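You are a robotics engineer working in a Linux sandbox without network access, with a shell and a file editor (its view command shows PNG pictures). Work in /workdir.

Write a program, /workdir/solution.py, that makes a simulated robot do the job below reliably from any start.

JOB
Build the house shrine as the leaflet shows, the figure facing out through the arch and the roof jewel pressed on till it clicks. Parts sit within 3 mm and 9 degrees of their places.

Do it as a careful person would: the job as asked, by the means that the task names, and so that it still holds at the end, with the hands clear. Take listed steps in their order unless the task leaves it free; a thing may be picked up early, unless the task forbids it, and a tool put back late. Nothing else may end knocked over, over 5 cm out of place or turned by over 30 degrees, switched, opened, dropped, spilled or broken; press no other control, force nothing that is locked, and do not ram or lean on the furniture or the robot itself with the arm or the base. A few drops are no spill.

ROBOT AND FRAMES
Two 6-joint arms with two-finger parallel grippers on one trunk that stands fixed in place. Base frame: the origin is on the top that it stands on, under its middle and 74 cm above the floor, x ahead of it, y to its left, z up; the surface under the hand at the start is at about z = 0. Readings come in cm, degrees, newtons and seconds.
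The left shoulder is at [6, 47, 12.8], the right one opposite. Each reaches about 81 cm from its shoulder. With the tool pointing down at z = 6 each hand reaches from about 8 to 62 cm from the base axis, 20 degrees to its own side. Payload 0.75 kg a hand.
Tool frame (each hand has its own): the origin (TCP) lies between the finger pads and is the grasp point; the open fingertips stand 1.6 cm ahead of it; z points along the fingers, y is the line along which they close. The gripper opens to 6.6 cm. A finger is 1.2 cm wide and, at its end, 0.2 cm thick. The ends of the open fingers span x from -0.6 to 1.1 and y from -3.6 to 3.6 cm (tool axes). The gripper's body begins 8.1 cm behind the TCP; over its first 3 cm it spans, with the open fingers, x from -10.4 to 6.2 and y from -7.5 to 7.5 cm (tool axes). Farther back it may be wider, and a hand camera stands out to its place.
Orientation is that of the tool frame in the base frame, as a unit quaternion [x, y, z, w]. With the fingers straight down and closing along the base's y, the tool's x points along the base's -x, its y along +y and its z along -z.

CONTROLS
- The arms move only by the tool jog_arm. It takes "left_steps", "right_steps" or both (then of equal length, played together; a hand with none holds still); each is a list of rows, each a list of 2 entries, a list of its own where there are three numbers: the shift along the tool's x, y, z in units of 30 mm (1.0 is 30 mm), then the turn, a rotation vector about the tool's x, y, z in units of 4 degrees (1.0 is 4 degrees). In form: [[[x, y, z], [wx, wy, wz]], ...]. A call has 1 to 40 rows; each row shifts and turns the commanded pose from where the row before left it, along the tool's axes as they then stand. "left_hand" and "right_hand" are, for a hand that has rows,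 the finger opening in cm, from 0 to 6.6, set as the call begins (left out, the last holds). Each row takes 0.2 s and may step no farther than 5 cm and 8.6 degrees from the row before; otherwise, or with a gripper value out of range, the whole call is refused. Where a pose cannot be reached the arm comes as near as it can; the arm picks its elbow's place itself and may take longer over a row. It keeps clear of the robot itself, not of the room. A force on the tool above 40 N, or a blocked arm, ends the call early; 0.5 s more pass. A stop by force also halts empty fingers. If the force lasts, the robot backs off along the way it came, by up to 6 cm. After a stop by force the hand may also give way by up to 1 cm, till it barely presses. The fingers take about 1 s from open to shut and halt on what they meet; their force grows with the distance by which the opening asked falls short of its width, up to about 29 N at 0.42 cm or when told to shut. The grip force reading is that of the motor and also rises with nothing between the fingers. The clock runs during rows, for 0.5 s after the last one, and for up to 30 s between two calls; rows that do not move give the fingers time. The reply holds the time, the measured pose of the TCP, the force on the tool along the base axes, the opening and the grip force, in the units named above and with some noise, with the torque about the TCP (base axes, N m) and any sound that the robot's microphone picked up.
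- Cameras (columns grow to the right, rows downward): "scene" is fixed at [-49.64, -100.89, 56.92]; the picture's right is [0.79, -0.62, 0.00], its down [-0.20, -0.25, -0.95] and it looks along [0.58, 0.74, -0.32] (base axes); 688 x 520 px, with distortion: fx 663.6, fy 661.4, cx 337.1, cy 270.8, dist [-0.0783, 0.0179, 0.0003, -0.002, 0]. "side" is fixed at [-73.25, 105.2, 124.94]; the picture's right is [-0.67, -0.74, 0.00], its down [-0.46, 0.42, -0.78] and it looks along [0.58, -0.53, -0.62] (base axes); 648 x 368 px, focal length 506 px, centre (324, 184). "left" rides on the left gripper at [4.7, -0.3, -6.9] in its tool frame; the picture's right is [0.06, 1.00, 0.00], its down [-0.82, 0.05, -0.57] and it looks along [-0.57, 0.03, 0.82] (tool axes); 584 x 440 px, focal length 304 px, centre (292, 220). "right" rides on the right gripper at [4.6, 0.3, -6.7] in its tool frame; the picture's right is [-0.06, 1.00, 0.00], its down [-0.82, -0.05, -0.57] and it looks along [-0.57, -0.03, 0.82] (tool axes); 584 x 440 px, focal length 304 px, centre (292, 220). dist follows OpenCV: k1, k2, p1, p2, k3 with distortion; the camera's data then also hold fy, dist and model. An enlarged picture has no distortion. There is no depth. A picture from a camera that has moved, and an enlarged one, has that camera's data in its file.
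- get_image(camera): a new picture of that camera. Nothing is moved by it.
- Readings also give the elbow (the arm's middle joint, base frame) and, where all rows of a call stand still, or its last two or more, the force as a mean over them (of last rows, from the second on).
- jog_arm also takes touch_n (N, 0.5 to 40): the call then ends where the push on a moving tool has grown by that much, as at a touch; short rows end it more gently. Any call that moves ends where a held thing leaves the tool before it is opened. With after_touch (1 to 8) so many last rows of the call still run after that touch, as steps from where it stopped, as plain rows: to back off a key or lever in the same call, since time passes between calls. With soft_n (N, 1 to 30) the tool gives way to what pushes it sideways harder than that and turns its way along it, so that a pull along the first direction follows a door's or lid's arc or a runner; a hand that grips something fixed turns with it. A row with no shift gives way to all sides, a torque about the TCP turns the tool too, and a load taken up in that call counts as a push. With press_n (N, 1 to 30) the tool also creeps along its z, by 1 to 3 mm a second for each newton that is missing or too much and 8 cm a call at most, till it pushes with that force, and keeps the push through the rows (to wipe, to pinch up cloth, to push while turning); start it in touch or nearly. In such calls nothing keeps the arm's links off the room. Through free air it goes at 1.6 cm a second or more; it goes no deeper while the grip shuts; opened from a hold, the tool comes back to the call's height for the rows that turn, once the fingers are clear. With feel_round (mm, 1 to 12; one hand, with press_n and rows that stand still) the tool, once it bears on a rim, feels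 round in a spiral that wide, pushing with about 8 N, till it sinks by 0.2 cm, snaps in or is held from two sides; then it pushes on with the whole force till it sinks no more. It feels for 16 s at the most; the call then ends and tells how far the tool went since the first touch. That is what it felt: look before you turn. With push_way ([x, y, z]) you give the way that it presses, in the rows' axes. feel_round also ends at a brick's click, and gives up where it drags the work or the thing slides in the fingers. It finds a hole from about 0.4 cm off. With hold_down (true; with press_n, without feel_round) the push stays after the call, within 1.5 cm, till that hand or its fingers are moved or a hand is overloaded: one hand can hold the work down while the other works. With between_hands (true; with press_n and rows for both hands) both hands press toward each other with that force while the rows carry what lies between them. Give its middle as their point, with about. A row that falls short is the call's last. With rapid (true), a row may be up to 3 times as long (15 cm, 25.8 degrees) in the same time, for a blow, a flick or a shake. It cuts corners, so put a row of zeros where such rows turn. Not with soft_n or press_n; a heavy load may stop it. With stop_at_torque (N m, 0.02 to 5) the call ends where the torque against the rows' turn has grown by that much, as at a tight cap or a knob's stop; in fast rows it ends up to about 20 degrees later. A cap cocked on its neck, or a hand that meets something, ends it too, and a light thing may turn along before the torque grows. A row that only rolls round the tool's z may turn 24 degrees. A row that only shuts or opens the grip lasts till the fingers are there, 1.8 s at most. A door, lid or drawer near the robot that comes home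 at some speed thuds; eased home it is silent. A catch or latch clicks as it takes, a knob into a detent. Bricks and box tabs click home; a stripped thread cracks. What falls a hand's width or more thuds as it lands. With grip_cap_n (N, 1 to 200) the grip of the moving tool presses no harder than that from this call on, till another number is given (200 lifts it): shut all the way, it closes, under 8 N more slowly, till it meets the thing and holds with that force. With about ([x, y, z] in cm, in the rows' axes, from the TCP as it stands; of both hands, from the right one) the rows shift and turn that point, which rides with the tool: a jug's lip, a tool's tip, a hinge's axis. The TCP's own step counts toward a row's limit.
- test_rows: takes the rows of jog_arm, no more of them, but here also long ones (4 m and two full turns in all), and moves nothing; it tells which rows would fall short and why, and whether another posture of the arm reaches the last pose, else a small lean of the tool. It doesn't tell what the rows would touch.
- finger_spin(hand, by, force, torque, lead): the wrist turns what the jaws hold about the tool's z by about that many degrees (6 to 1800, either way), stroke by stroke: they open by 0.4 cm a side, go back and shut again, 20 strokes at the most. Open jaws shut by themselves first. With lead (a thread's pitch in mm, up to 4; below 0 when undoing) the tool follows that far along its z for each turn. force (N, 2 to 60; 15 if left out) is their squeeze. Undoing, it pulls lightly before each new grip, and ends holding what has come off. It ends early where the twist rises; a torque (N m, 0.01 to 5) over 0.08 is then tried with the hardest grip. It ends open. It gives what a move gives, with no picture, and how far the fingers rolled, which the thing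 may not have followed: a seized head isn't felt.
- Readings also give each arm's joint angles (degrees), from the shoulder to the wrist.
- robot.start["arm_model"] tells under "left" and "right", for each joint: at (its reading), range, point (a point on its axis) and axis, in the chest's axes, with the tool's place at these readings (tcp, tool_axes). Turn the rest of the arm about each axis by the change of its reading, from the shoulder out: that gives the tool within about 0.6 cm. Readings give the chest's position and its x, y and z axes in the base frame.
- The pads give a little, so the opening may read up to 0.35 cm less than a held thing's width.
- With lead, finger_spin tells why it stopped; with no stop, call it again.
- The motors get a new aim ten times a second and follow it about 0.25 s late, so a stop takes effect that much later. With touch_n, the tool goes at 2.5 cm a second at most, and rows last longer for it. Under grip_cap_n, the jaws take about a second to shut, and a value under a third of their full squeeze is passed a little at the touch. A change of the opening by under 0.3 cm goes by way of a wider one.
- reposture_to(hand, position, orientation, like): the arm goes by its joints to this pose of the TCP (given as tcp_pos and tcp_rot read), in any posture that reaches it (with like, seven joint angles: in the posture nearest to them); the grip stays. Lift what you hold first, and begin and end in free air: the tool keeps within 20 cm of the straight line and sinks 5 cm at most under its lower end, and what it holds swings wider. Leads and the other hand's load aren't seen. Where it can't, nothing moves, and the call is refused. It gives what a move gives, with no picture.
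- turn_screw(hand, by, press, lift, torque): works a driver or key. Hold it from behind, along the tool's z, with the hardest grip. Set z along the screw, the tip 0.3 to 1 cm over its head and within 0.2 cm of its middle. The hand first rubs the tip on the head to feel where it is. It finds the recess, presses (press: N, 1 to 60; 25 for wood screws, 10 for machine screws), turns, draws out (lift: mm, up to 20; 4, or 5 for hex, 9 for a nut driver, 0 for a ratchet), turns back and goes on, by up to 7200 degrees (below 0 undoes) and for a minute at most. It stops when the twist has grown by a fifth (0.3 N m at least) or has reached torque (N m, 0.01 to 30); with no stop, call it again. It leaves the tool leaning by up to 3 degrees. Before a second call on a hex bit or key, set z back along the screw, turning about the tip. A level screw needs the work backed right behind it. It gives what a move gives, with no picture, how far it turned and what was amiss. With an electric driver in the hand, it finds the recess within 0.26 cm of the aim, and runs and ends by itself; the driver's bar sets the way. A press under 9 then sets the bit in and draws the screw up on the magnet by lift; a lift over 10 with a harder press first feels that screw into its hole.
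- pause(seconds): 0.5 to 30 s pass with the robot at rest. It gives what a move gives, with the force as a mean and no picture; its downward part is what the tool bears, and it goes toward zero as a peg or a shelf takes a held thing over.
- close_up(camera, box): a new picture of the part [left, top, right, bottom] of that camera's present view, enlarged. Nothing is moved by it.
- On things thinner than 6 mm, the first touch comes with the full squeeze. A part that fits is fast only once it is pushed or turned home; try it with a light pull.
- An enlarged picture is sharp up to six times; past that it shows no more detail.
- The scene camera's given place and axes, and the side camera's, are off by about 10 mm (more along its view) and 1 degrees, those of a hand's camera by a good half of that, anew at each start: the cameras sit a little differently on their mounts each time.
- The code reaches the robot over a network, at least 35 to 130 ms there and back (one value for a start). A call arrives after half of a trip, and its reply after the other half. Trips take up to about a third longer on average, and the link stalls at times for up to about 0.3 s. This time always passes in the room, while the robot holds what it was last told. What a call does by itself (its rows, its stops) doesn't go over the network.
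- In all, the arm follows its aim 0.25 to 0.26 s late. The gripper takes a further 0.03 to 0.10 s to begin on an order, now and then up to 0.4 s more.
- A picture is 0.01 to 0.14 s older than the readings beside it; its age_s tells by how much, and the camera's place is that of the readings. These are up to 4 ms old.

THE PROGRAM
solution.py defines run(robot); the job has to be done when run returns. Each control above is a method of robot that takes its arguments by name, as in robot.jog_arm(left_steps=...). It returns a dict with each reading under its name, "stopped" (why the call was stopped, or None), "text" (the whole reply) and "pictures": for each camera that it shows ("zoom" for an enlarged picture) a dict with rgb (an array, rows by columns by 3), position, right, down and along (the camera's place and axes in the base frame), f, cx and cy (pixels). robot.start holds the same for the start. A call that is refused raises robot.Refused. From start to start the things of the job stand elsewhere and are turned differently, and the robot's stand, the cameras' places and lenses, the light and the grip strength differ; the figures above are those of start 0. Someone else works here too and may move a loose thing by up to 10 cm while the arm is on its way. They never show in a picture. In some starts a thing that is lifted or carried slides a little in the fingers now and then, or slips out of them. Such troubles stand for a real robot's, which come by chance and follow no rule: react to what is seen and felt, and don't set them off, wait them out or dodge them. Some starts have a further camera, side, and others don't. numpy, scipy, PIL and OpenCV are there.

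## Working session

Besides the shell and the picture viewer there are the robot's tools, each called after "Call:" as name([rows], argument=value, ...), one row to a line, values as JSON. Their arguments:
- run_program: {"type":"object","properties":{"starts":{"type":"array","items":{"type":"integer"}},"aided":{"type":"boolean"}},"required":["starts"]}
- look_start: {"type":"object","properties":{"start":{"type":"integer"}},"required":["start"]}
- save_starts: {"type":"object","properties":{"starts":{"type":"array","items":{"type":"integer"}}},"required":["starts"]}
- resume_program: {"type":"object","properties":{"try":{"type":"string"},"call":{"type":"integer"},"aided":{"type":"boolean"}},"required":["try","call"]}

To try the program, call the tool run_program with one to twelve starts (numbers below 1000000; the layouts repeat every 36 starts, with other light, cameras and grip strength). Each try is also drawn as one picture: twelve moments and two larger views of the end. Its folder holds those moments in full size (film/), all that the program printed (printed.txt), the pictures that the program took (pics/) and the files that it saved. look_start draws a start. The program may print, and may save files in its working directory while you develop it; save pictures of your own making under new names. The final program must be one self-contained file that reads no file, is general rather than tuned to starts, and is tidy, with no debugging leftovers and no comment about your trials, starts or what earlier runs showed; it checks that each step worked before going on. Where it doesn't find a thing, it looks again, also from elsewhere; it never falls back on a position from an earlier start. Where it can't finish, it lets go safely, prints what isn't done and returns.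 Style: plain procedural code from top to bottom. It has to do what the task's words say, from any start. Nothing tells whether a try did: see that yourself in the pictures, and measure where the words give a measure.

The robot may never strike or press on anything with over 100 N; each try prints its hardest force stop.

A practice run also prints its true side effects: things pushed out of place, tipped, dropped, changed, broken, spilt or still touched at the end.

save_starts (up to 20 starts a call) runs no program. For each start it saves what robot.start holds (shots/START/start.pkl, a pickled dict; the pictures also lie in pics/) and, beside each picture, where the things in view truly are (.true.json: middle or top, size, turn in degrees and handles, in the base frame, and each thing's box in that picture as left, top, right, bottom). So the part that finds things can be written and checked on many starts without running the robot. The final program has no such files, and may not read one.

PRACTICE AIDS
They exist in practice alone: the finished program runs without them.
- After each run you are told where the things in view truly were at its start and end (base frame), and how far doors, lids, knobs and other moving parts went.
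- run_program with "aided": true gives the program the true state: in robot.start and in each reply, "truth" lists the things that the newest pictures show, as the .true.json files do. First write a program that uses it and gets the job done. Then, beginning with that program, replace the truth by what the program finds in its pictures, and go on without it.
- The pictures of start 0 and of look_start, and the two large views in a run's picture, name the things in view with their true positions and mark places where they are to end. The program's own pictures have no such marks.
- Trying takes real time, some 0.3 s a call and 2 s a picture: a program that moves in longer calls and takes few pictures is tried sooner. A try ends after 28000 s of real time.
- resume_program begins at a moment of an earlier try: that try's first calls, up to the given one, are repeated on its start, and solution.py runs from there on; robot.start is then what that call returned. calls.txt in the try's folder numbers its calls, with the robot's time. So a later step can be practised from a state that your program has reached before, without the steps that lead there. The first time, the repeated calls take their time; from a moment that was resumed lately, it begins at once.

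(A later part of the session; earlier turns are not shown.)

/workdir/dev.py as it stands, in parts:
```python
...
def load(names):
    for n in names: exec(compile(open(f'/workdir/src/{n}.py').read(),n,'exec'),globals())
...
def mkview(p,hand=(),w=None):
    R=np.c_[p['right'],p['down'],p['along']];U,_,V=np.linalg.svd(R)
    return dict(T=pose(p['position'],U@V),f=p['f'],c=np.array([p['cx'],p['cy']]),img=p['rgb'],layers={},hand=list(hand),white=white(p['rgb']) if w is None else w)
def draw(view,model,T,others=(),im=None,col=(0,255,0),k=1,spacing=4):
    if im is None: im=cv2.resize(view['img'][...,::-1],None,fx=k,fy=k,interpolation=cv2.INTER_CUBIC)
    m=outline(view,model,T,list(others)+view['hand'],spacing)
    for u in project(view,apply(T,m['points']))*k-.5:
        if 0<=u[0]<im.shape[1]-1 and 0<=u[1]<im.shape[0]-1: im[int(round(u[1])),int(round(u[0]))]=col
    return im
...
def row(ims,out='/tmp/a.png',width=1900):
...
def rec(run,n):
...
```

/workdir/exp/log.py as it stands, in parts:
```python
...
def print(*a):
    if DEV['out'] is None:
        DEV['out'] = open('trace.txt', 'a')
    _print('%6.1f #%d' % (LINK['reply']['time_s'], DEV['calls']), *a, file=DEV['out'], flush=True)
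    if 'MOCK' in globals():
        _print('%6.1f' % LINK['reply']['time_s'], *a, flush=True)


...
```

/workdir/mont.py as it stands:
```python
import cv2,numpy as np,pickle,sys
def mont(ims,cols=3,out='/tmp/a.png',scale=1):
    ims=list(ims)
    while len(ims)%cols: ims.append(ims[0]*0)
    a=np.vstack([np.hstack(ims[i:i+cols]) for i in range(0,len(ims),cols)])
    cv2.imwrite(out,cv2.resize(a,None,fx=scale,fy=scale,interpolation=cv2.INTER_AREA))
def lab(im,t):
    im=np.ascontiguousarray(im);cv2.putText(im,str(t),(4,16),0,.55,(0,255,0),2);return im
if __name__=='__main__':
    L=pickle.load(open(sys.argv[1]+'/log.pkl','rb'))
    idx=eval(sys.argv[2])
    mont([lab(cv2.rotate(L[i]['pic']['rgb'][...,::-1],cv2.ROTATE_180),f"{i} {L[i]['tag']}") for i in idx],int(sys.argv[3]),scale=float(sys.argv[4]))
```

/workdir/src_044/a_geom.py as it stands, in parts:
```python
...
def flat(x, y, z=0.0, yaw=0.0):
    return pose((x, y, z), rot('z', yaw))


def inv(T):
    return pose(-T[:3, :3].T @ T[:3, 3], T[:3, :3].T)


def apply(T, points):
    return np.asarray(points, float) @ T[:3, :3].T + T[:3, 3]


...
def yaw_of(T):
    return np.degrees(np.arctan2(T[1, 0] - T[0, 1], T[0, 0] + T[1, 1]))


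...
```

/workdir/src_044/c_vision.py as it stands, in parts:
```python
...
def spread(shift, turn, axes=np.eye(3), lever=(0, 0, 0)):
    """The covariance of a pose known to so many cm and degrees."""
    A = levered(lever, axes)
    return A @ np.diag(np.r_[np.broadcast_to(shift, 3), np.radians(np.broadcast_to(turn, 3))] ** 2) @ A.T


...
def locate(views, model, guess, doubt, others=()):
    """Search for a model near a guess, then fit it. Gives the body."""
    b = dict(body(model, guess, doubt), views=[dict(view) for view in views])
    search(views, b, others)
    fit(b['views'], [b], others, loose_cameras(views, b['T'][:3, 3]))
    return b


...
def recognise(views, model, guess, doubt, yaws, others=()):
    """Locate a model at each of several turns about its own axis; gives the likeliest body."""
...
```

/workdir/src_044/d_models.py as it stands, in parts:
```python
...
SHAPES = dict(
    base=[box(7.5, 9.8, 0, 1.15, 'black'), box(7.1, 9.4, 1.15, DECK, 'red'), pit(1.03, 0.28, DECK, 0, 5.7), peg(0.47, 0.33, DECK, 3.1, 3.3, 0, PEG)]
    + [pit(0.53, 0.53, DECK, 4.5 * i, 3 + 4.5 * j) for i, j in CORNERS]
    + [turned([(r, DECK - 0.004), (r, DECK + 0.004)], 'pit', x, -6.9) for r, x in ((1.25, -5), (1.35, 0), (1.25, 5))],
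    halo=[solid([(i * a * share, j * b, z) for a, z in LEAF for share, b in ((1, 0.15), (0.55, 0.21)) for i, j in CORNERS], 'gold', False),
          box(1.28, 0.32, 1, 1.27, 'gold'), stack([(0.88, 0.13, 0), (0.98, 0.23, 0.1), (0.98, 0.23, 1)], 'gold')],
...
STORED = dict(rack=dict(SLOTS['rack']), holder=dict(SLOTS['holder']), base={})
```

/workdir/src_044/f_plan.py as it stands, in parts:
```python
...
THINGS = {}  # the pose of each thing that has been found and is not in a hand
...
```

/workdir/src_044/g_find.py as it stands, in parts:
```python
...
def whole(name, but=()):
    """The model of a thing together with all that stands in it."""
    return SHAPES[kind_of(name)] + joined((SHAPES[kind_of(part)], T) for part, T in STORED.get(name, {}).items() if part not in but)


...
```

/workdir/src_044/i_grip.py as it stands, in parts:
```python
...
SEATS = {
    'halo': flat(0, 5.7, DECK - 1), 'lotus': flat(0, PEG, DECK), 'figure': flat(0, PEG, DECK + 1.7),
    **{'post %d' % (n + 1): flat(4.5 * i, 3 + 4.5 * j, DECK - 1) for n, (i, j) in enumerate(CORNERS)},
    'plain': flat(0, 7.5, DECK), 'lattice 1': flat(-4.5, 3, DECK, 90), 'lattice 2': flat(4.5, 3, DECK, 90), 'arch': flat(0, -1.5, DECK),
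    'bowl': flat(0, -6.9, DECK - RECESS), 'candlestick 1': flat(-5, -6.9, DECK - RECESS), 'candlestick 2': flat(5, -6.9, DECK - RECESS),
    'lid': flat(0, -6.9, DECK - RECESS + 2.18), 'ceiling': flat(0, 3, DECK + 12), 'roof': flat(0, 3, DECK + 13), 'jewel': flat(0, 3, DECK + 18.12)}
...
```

View /tmp/a.png

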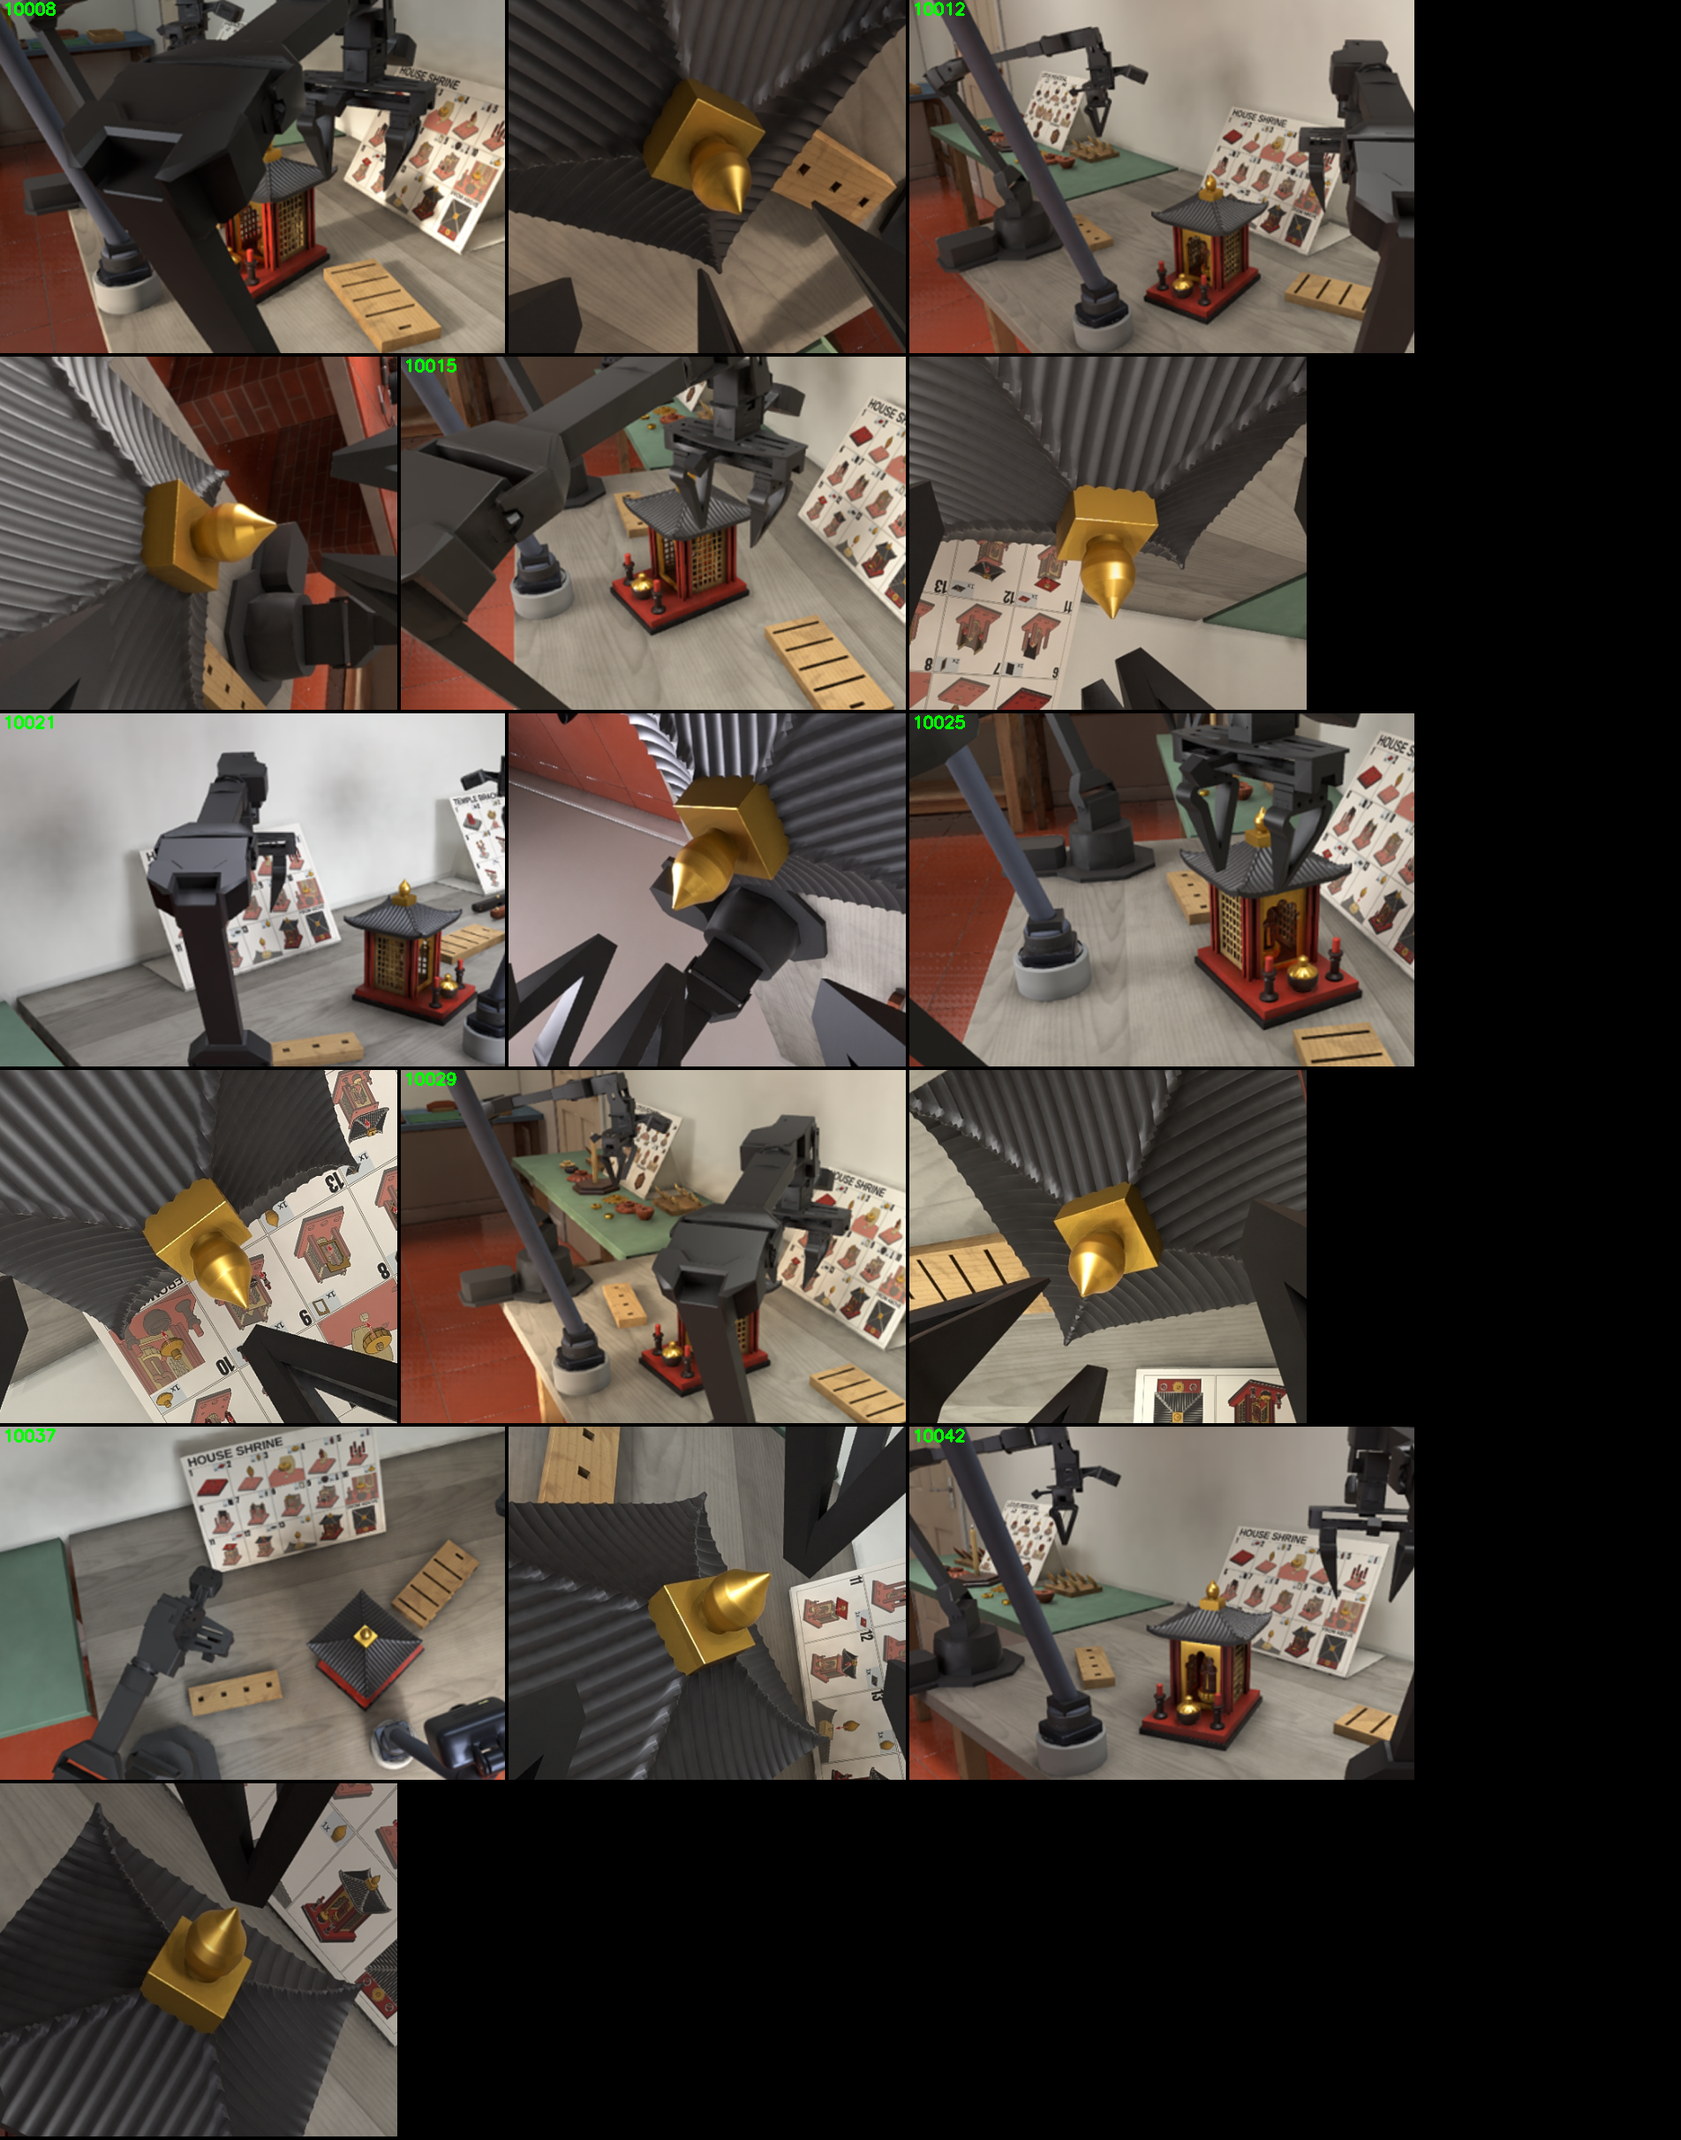

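View /tmp/b.png

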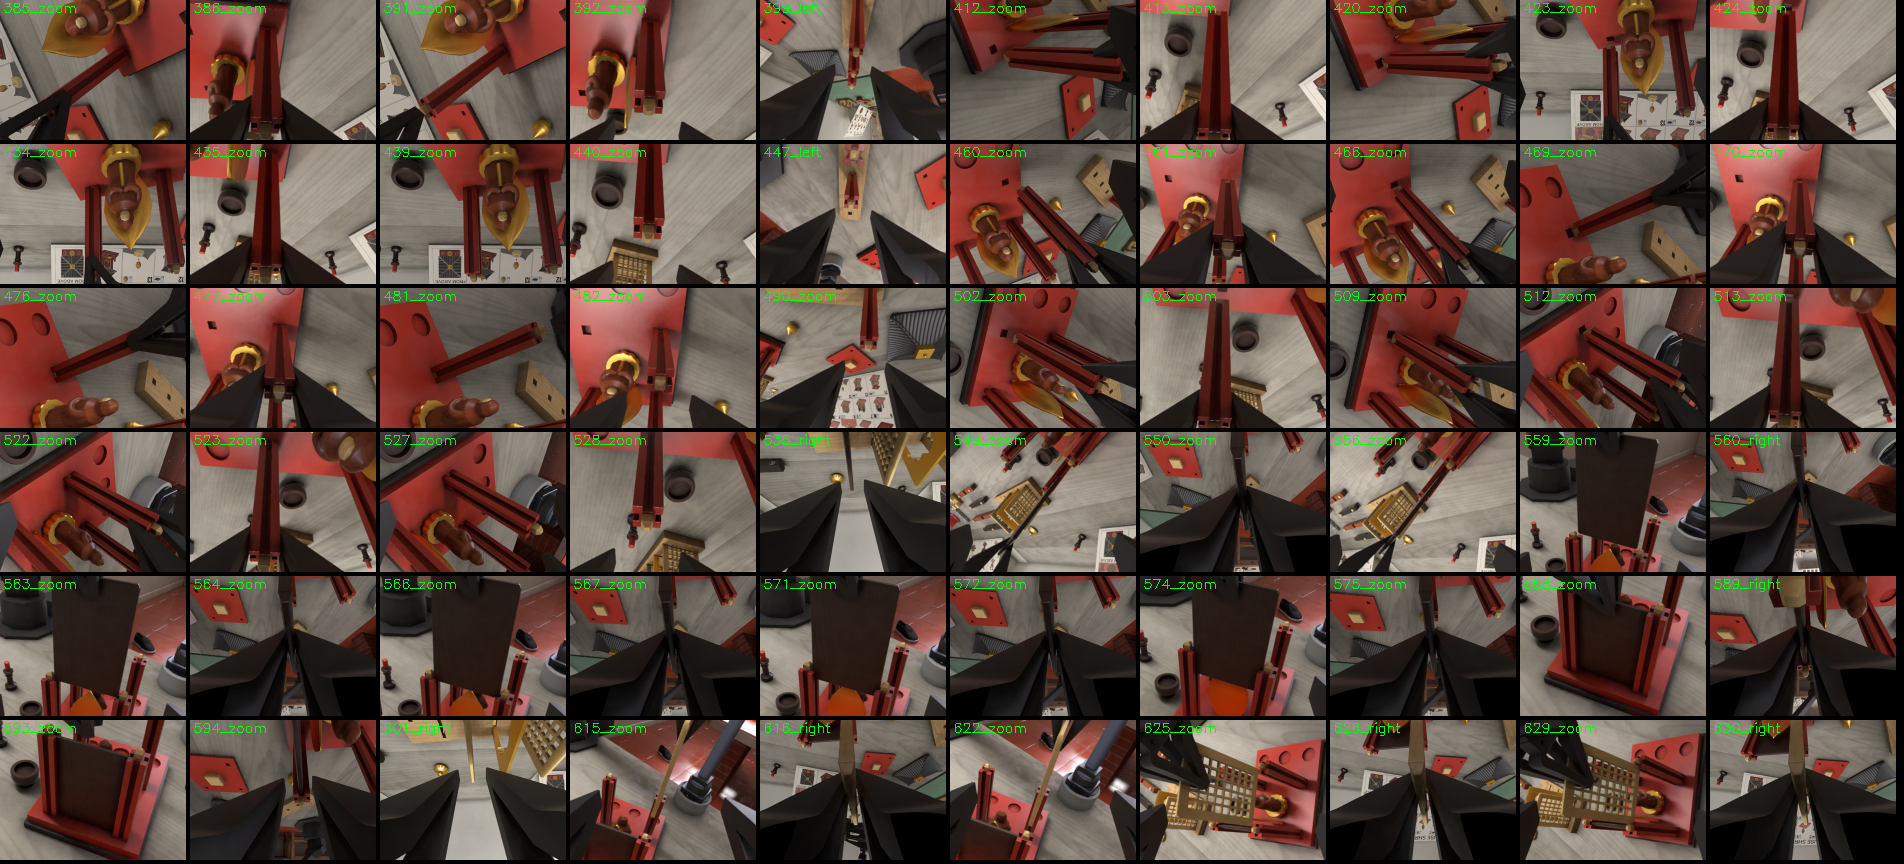

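```bash
cd /workdir && python - <<'E'
import glob,cv2,os,numpy as np
from dev import row
def pics(d): return sorted(glob.glob(d+'/pics/*.png'),key=lambda f:int(os.path.basename(f).split('_')[0]))
ims=[]
for f in pics('runs/044_start10042')[77:92]:
    b=cv2.resize(cv2.imread(f),(372,280),interpolation=cv2.INTER_AREA);cv2.putText(b,os.path.basename(f)[:-4],(3,12),0,.45,(0,255,0),1);ims.append(b)
for s in (10008,10029,10037):
  for f in pics('runs/044_start%d'%s)[-36:-26:2]:
    b=cv2.resize(cv2.imread(f),(372,280),interpolation=cv2.INTER_AREA)[30:230];cv2.putText(b,'%d '%s+os.path.basename(f)[:-4],(3,12),0,.45,(0,255,0),1);ims.append(b)
row(ims,'/tmp/b.png')
E
for d in runs/043_* runs/041_* runs/040_* runs/039_*; do echo $d $(grep "gauge.*figure" $d/trace.txt | sed 's/.*moved \[\([^]]*\)\] off \[\([^]]*\)\].*/\1 \2/' | awk '{printf "(%s %s) ", $6,$12}'); done
```

```text
runs/043_start9038 (0.75 0.81) (-2.04 -1.88) (-0.01 0.11) (0.44 0.44)
runs/043_start9047 (-13.25 -13.38) (-1.83 -2.03) (0. -0.07) (0.2 0.2)
runs/043_start9055 (-0.46 -0.33) (-1.41 -1.29) (0.05 0.07) (-0.06 -0.06)
runs/043_start9059 (0.31 0.52) (-0.72 -0.84) (0.05 0.87) (-0.92 -0.92)
runs/043_start9062 (0.62 0.37) (-0.18 -0.33) (0.04 -0.14) (0.04 0.04)
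runs/043_start9063 (1.73 1.68) (0.33 0.29) (-0.05 -0.14) (-0.02 -0.02)
runs/043_start9066 (-0.09 -0.3) (0.23 0.6) (-0.06 -0.2) (0.42 0.42)
runs/043_start9069 (-0.4 -0.42) (0.28 0.32) (-0.04 -0.17) (-0.11 -0.11)
runs/041_start7022 (-2. -1.92) (0.33 0.31) (-0.01 0.22) (0.18 0.18)
runs/041_start7025 (-0.59 -0.54) (-0.98 -0.77) (0.02 0.19) (-0. -0.)
runs/041_start7027
runs/041_start7029 (-2.67 -2.99) (0.35 0.25) (0.04 -0.01) (-0.1 -0.1)
runs/041_start7030 (-1.59 -1.7) (-0.72 -0.77) (-0.02 -0.27) (0.04 0.04)
runs/041_start7034 (-1.53 -1.14) (0.13 0.12) (0.05 0.26) (0.2 0.2)
runs/041_start7040 (-1.17 -1.04) (0.63 0.31) (0.02 0.03) (-0.1 -0.1)
runs/041_start7049 (0.02 -0.02) (-0.7 -0.54) (-0. -0.18) (0.19 0.19)
runs/040_start6025 (1.85 1.58) (-2.08 -2.2) (-0.02 0.24) (-0.05 -0.05)
runs/040_start6032 (1.81 1.9) (-2.91 -3.15) (0. -0.04) (0.34 0.34)
runs/040_start6040 (-0.25 -0.08) (-3.13 -2.81) (0.01 0.1) (0.02 0.02)
runs/040_start6041
runs/040_start6043 (-1.93 -1.66) (-0.51 -0.47) (0.08 -0.18) (0.36 0.36)
runs/040_start6044 (0.54 0.58) (-0.18 -0.15) (0.05 0.13) (0.94 0.94)
runs/040_start6046 (1.33 1.49) (-3.74 -3.67) (0.03 0.06) (0.59 0.59)
runs/040_start6047 (-1.7 -1.86) (-0.06 -0.19) (0.05 0.28) (0.5 0.51)
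runs/039_start6012 (-0.1 0.01) (-0.74 -0.89) (0.07 0.35) (0.5 0.5)
runs/039_start6016 (0.56 0.73) (0.94 0.67) (0.01 0.04) (-0.52 -0.52)
runs/039_start6020 (-0.23 -0.26) (-0.55 -0.4) (0. 0.09) (0.48 0.48)
runs/039_start6028 (-0.48 -0.57) (0.17 0.29) (0.05 -0.1) (-0.19 -0.19)
runs/039_start6030 (1.15 0.86) (-0.07 -0.1) (0.02 0.36) (0.19 0.19)
runs/039_start6034 (-0.65 -0.28) (-0.35 -0.49) (0.01 0.09) (0.25 0.25)
runs/039_start6036 (0.37 0.34) (-0.73 -0.85) (0.03 0.16) (0.12 0.12)
runs/039_start6037 (0.11 0.08) (0.04 -0.) (-0.01 0.12) (-0.22 -0.22)
```

View /tmp/b.png

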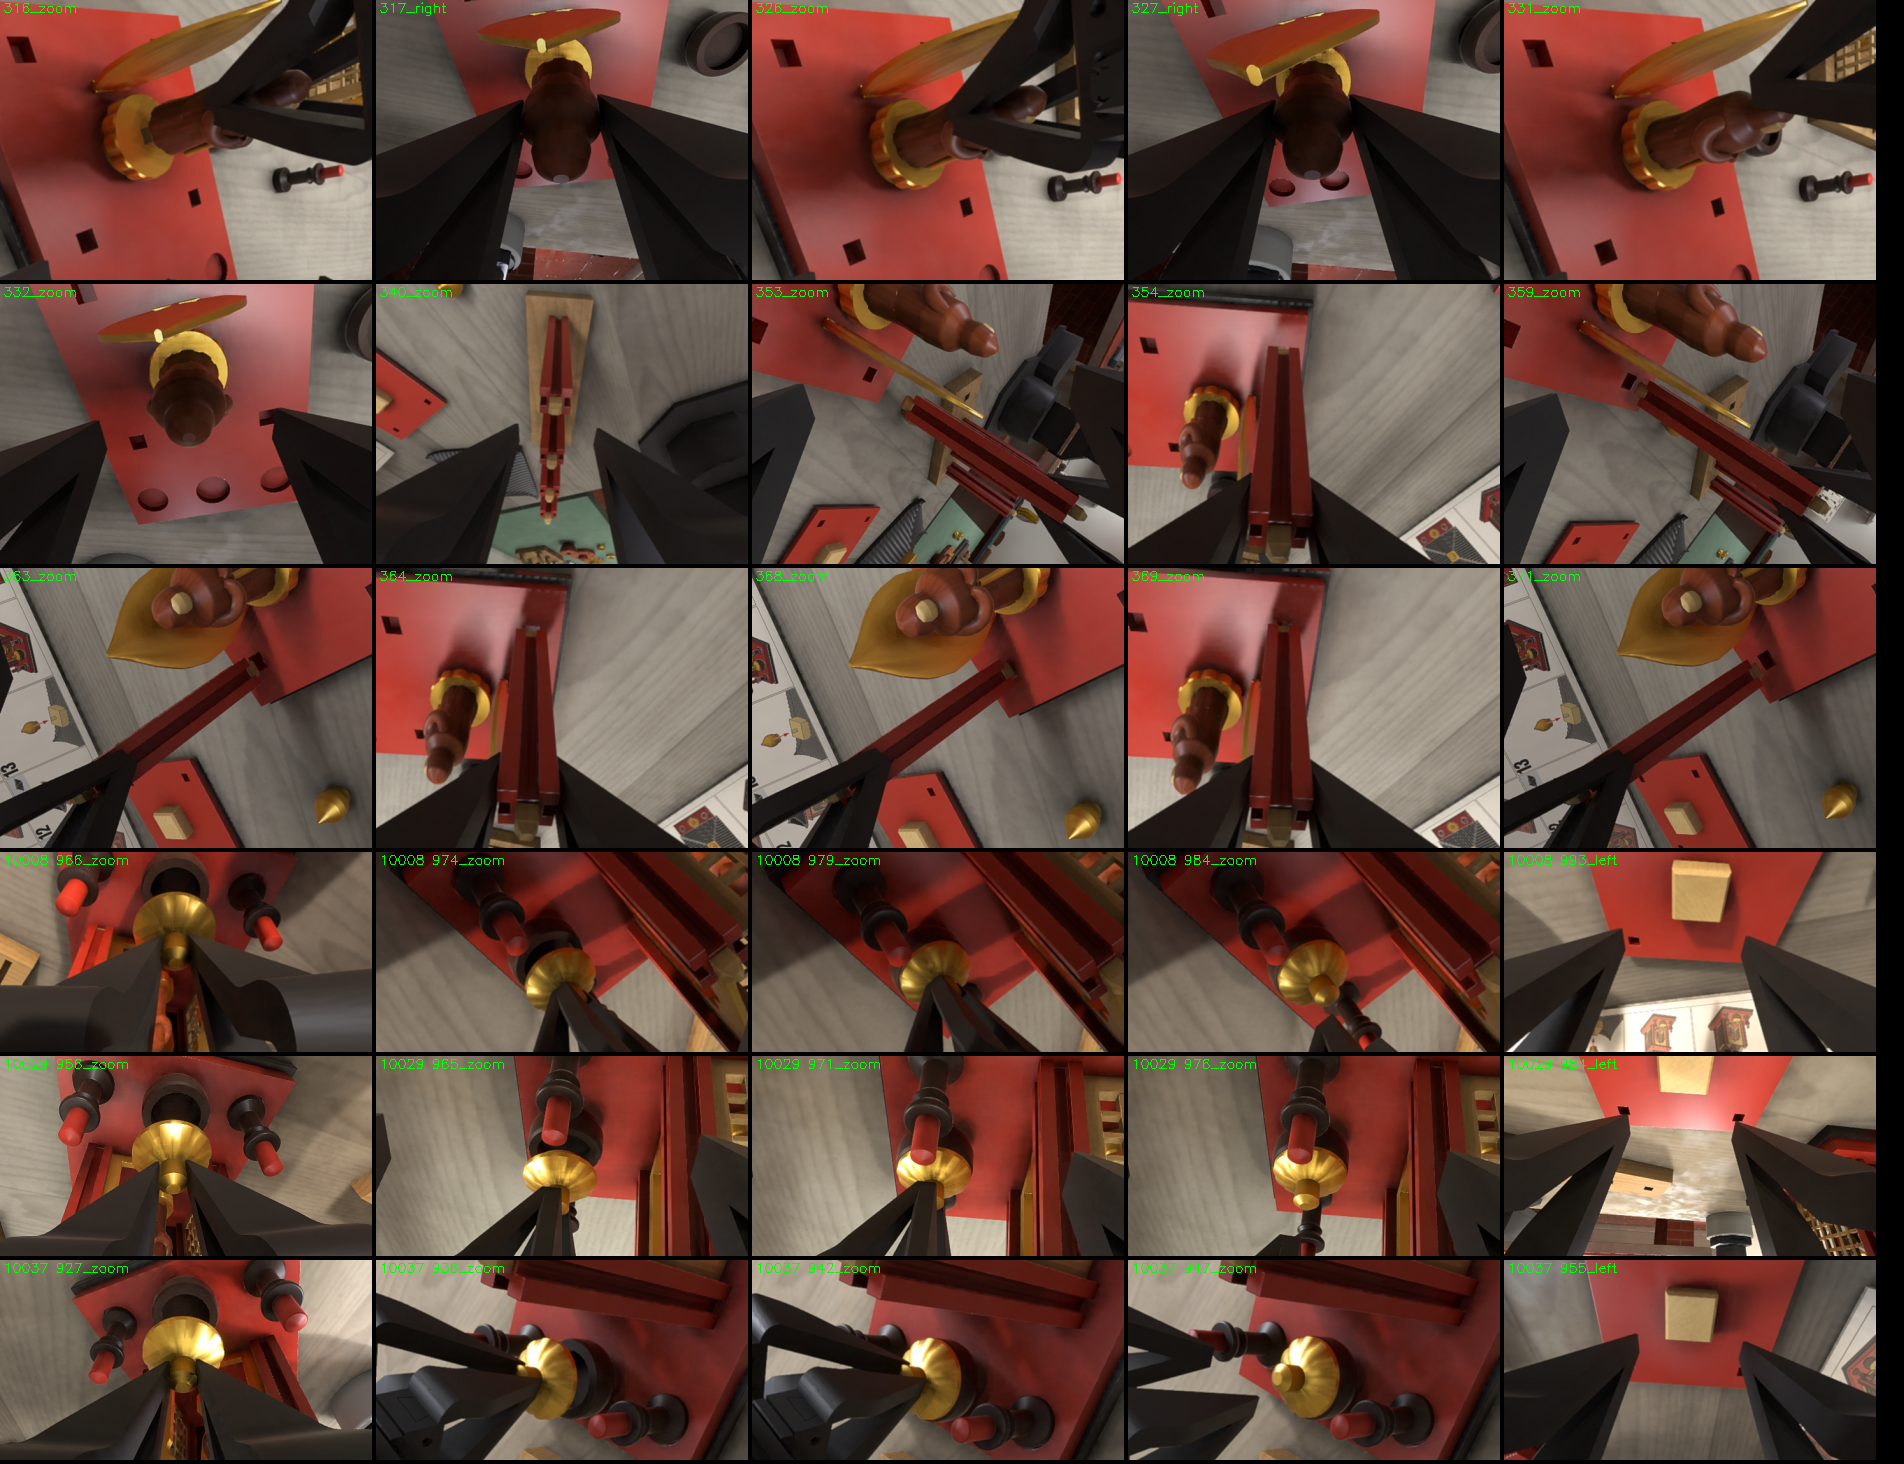

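```bash
cd /workdir && cat > t.py <<'E'
from dev import *
import json
d='runs/044_start10042/pics/'
B=flat(23.5,-4.8,0,-69)
def mk(n):
    f=glob.glob(d+'%d_*.png'%n)[0];j=json.load(open(f[:-4]+'.json'));j['rgb']=cv2.imread(f)[...,::-1].copy()
    v=mkview(j,w=np.float32([112,108,104]));return v
ims=[]
for n in (331,332,353,363,368,371,385,391,423,434,439,460,502,522):
    v=mk(n)
    STORED['base']={k:SEATS[k] for k in ('halo','lotus','figure')}
    b=max((locate([v],whole('base'),B,spread(s,t)) for s,t in ((.8,2),(1.3,3),(.5,1.5))),key=lambda b:b['share'])
    oth=[(whole('base',['figure']),b['T'])];G=b['T']@SEATS['figure']
    f=recognise([v],SHAPES['figure'],G,spread(.15,(1,1,3)),(-10,0,10),oth)
    e=apply(inv(b['T']@SEATS['figure']),v['T'][:3,3])
    print(n,'base %.2f'%b['share'],'az from front %.0f'%np.degrees(np.arctan2(e[0],-e[1])),'yaw %.1f'%yaw_of(inv(b['T'])@f['T']),'share %.2f'%f['share'])
    ims.append(cv2.resize(draw(v,SHAPES['figure'],f['T'],oth,im=draw(v,*oth[0],col=(255,255,0))),None,fx=.64,fy=.64,interpolation=cv2.INTER_AREA))
row(ims)
for run in sorted(glob.glob('runs/04[013]_start*')):
    txt=''
    for f in sorted(glob.glob(run+'/rec/*gauge_figure*'))[:4]:
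        R=rec(os.path.basename(run),int(os.path.basename(f)[:3]))
        txt+=' '+str([int(np.degrees(np.arctan2(e[0],-e[1]))) for e in (apply(inv(R['guess']),v['T'][:3,3]) for v in R['views'])])
    print(run[-4:],round(yaw_of(THINGS['base'])),txt)
E
python t.py
```

```text
331 base 0.77 az from front -86 yaw 2.7 share 0.58
332 base 0.73 az from front 168 yaw -6.6 share 0.75
353 base 0.85 az from front 99 yaw -2.8 share 0.80
363 base 0.81 az from front -9 yaw -6.3 share 0.68
368 base 0.76 az from front -10 yaw -5.4 share 0.68
371 base 0.84 az from front -10 yaw -4.3 share 0.63
385 base 0.75 az from front -10 yaw -5.8 share 0.59
391 base 0.77 az from front -10 yaw -6.6 share 0.71
423 base 0.73 az from front -7 yaw -8.7 share 0.77
434 base 0.62 az from front -7 yaw -8.9 share 0.70
439 base 0.66 az from front -7 yaw -8.5 share 0.75
460 base 0.74 az from front 11 yaw -7.5 share 0.82
502 base 0.80 az from front 64 yaw -4.4 share 0.66
522 base 0.71 az from front 108 yaw -10.1 share 0.79
6025 -75  [-114, 31] [-110, -42, 29] [-46, 31] [-44, 32]
6032 178  [-138, -2] [-135, 112, -3] [113, 0] [112, -1]
6040 12  [129, -177] [126, -128, -176] [-129, -173] [-128, -174]
6041 12 
6043 -67  [-29, 176] [-28, -102, 178] [-101, 179] [-101, 176]
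6044 -68  [-6, -3] [-5, -71, -4] [-72, -4] [-72, -1]
6046 -69  [-119, 170] [-115, -46, 169] [-47, 173] [-46, 173]
6047 -66  [-50, -19] [-47, -108, -16] [-109, -16] [-108, -14]
7022 -73  [-37, -1] [-34, -105, 1] [-106, 0] [-106, 0]
7025 101  [8, -1] [7, 97, -1] [97, 0] [98, -2]
7027 101 
7029 -78  [-47, 177] [-44, -126, -178] [-126, -179] [-126, -177]
7030 107  [13, 165] [11, 107, 167] [107, 168] [107, 171]
7034 -65  [-49, 178] [-46, -100, 179] [-101, 179] [-100, 177]
7040 178  [-121, 0] [-117, 116, 2] [117, 1] [117, 0]
7049 30  [12, -176] [12, -80, -176] [-79, -175] [-80, -176]
9038 -73  [-54, 172] [-51, -104, 169] [-104, 171] [-104, 173]
9047 -66  [-56, 172] [-53, -115, -173] [-115, -173] [-115, -174]
9055 -65  [-100, -2] [-97, -31, -2] [-32, 0] [-31, 0]
9059 110  [-2, 177] [-3, 86, 176] [85, 177] [86, -177]
9062 108  [9, 175] [6, 105, 177] [105, 177] [105, 177]
9063 -86  [21, -176] [19, 102, -179] [102, 179] [102, 179]
9066 -79  [-41, 168] [-38, -105, 169] [-105, 169] [-105, 168]
9069 -79  [-52, -178] [-50, -115, -175] [-115, -176] [-116, -176]
```

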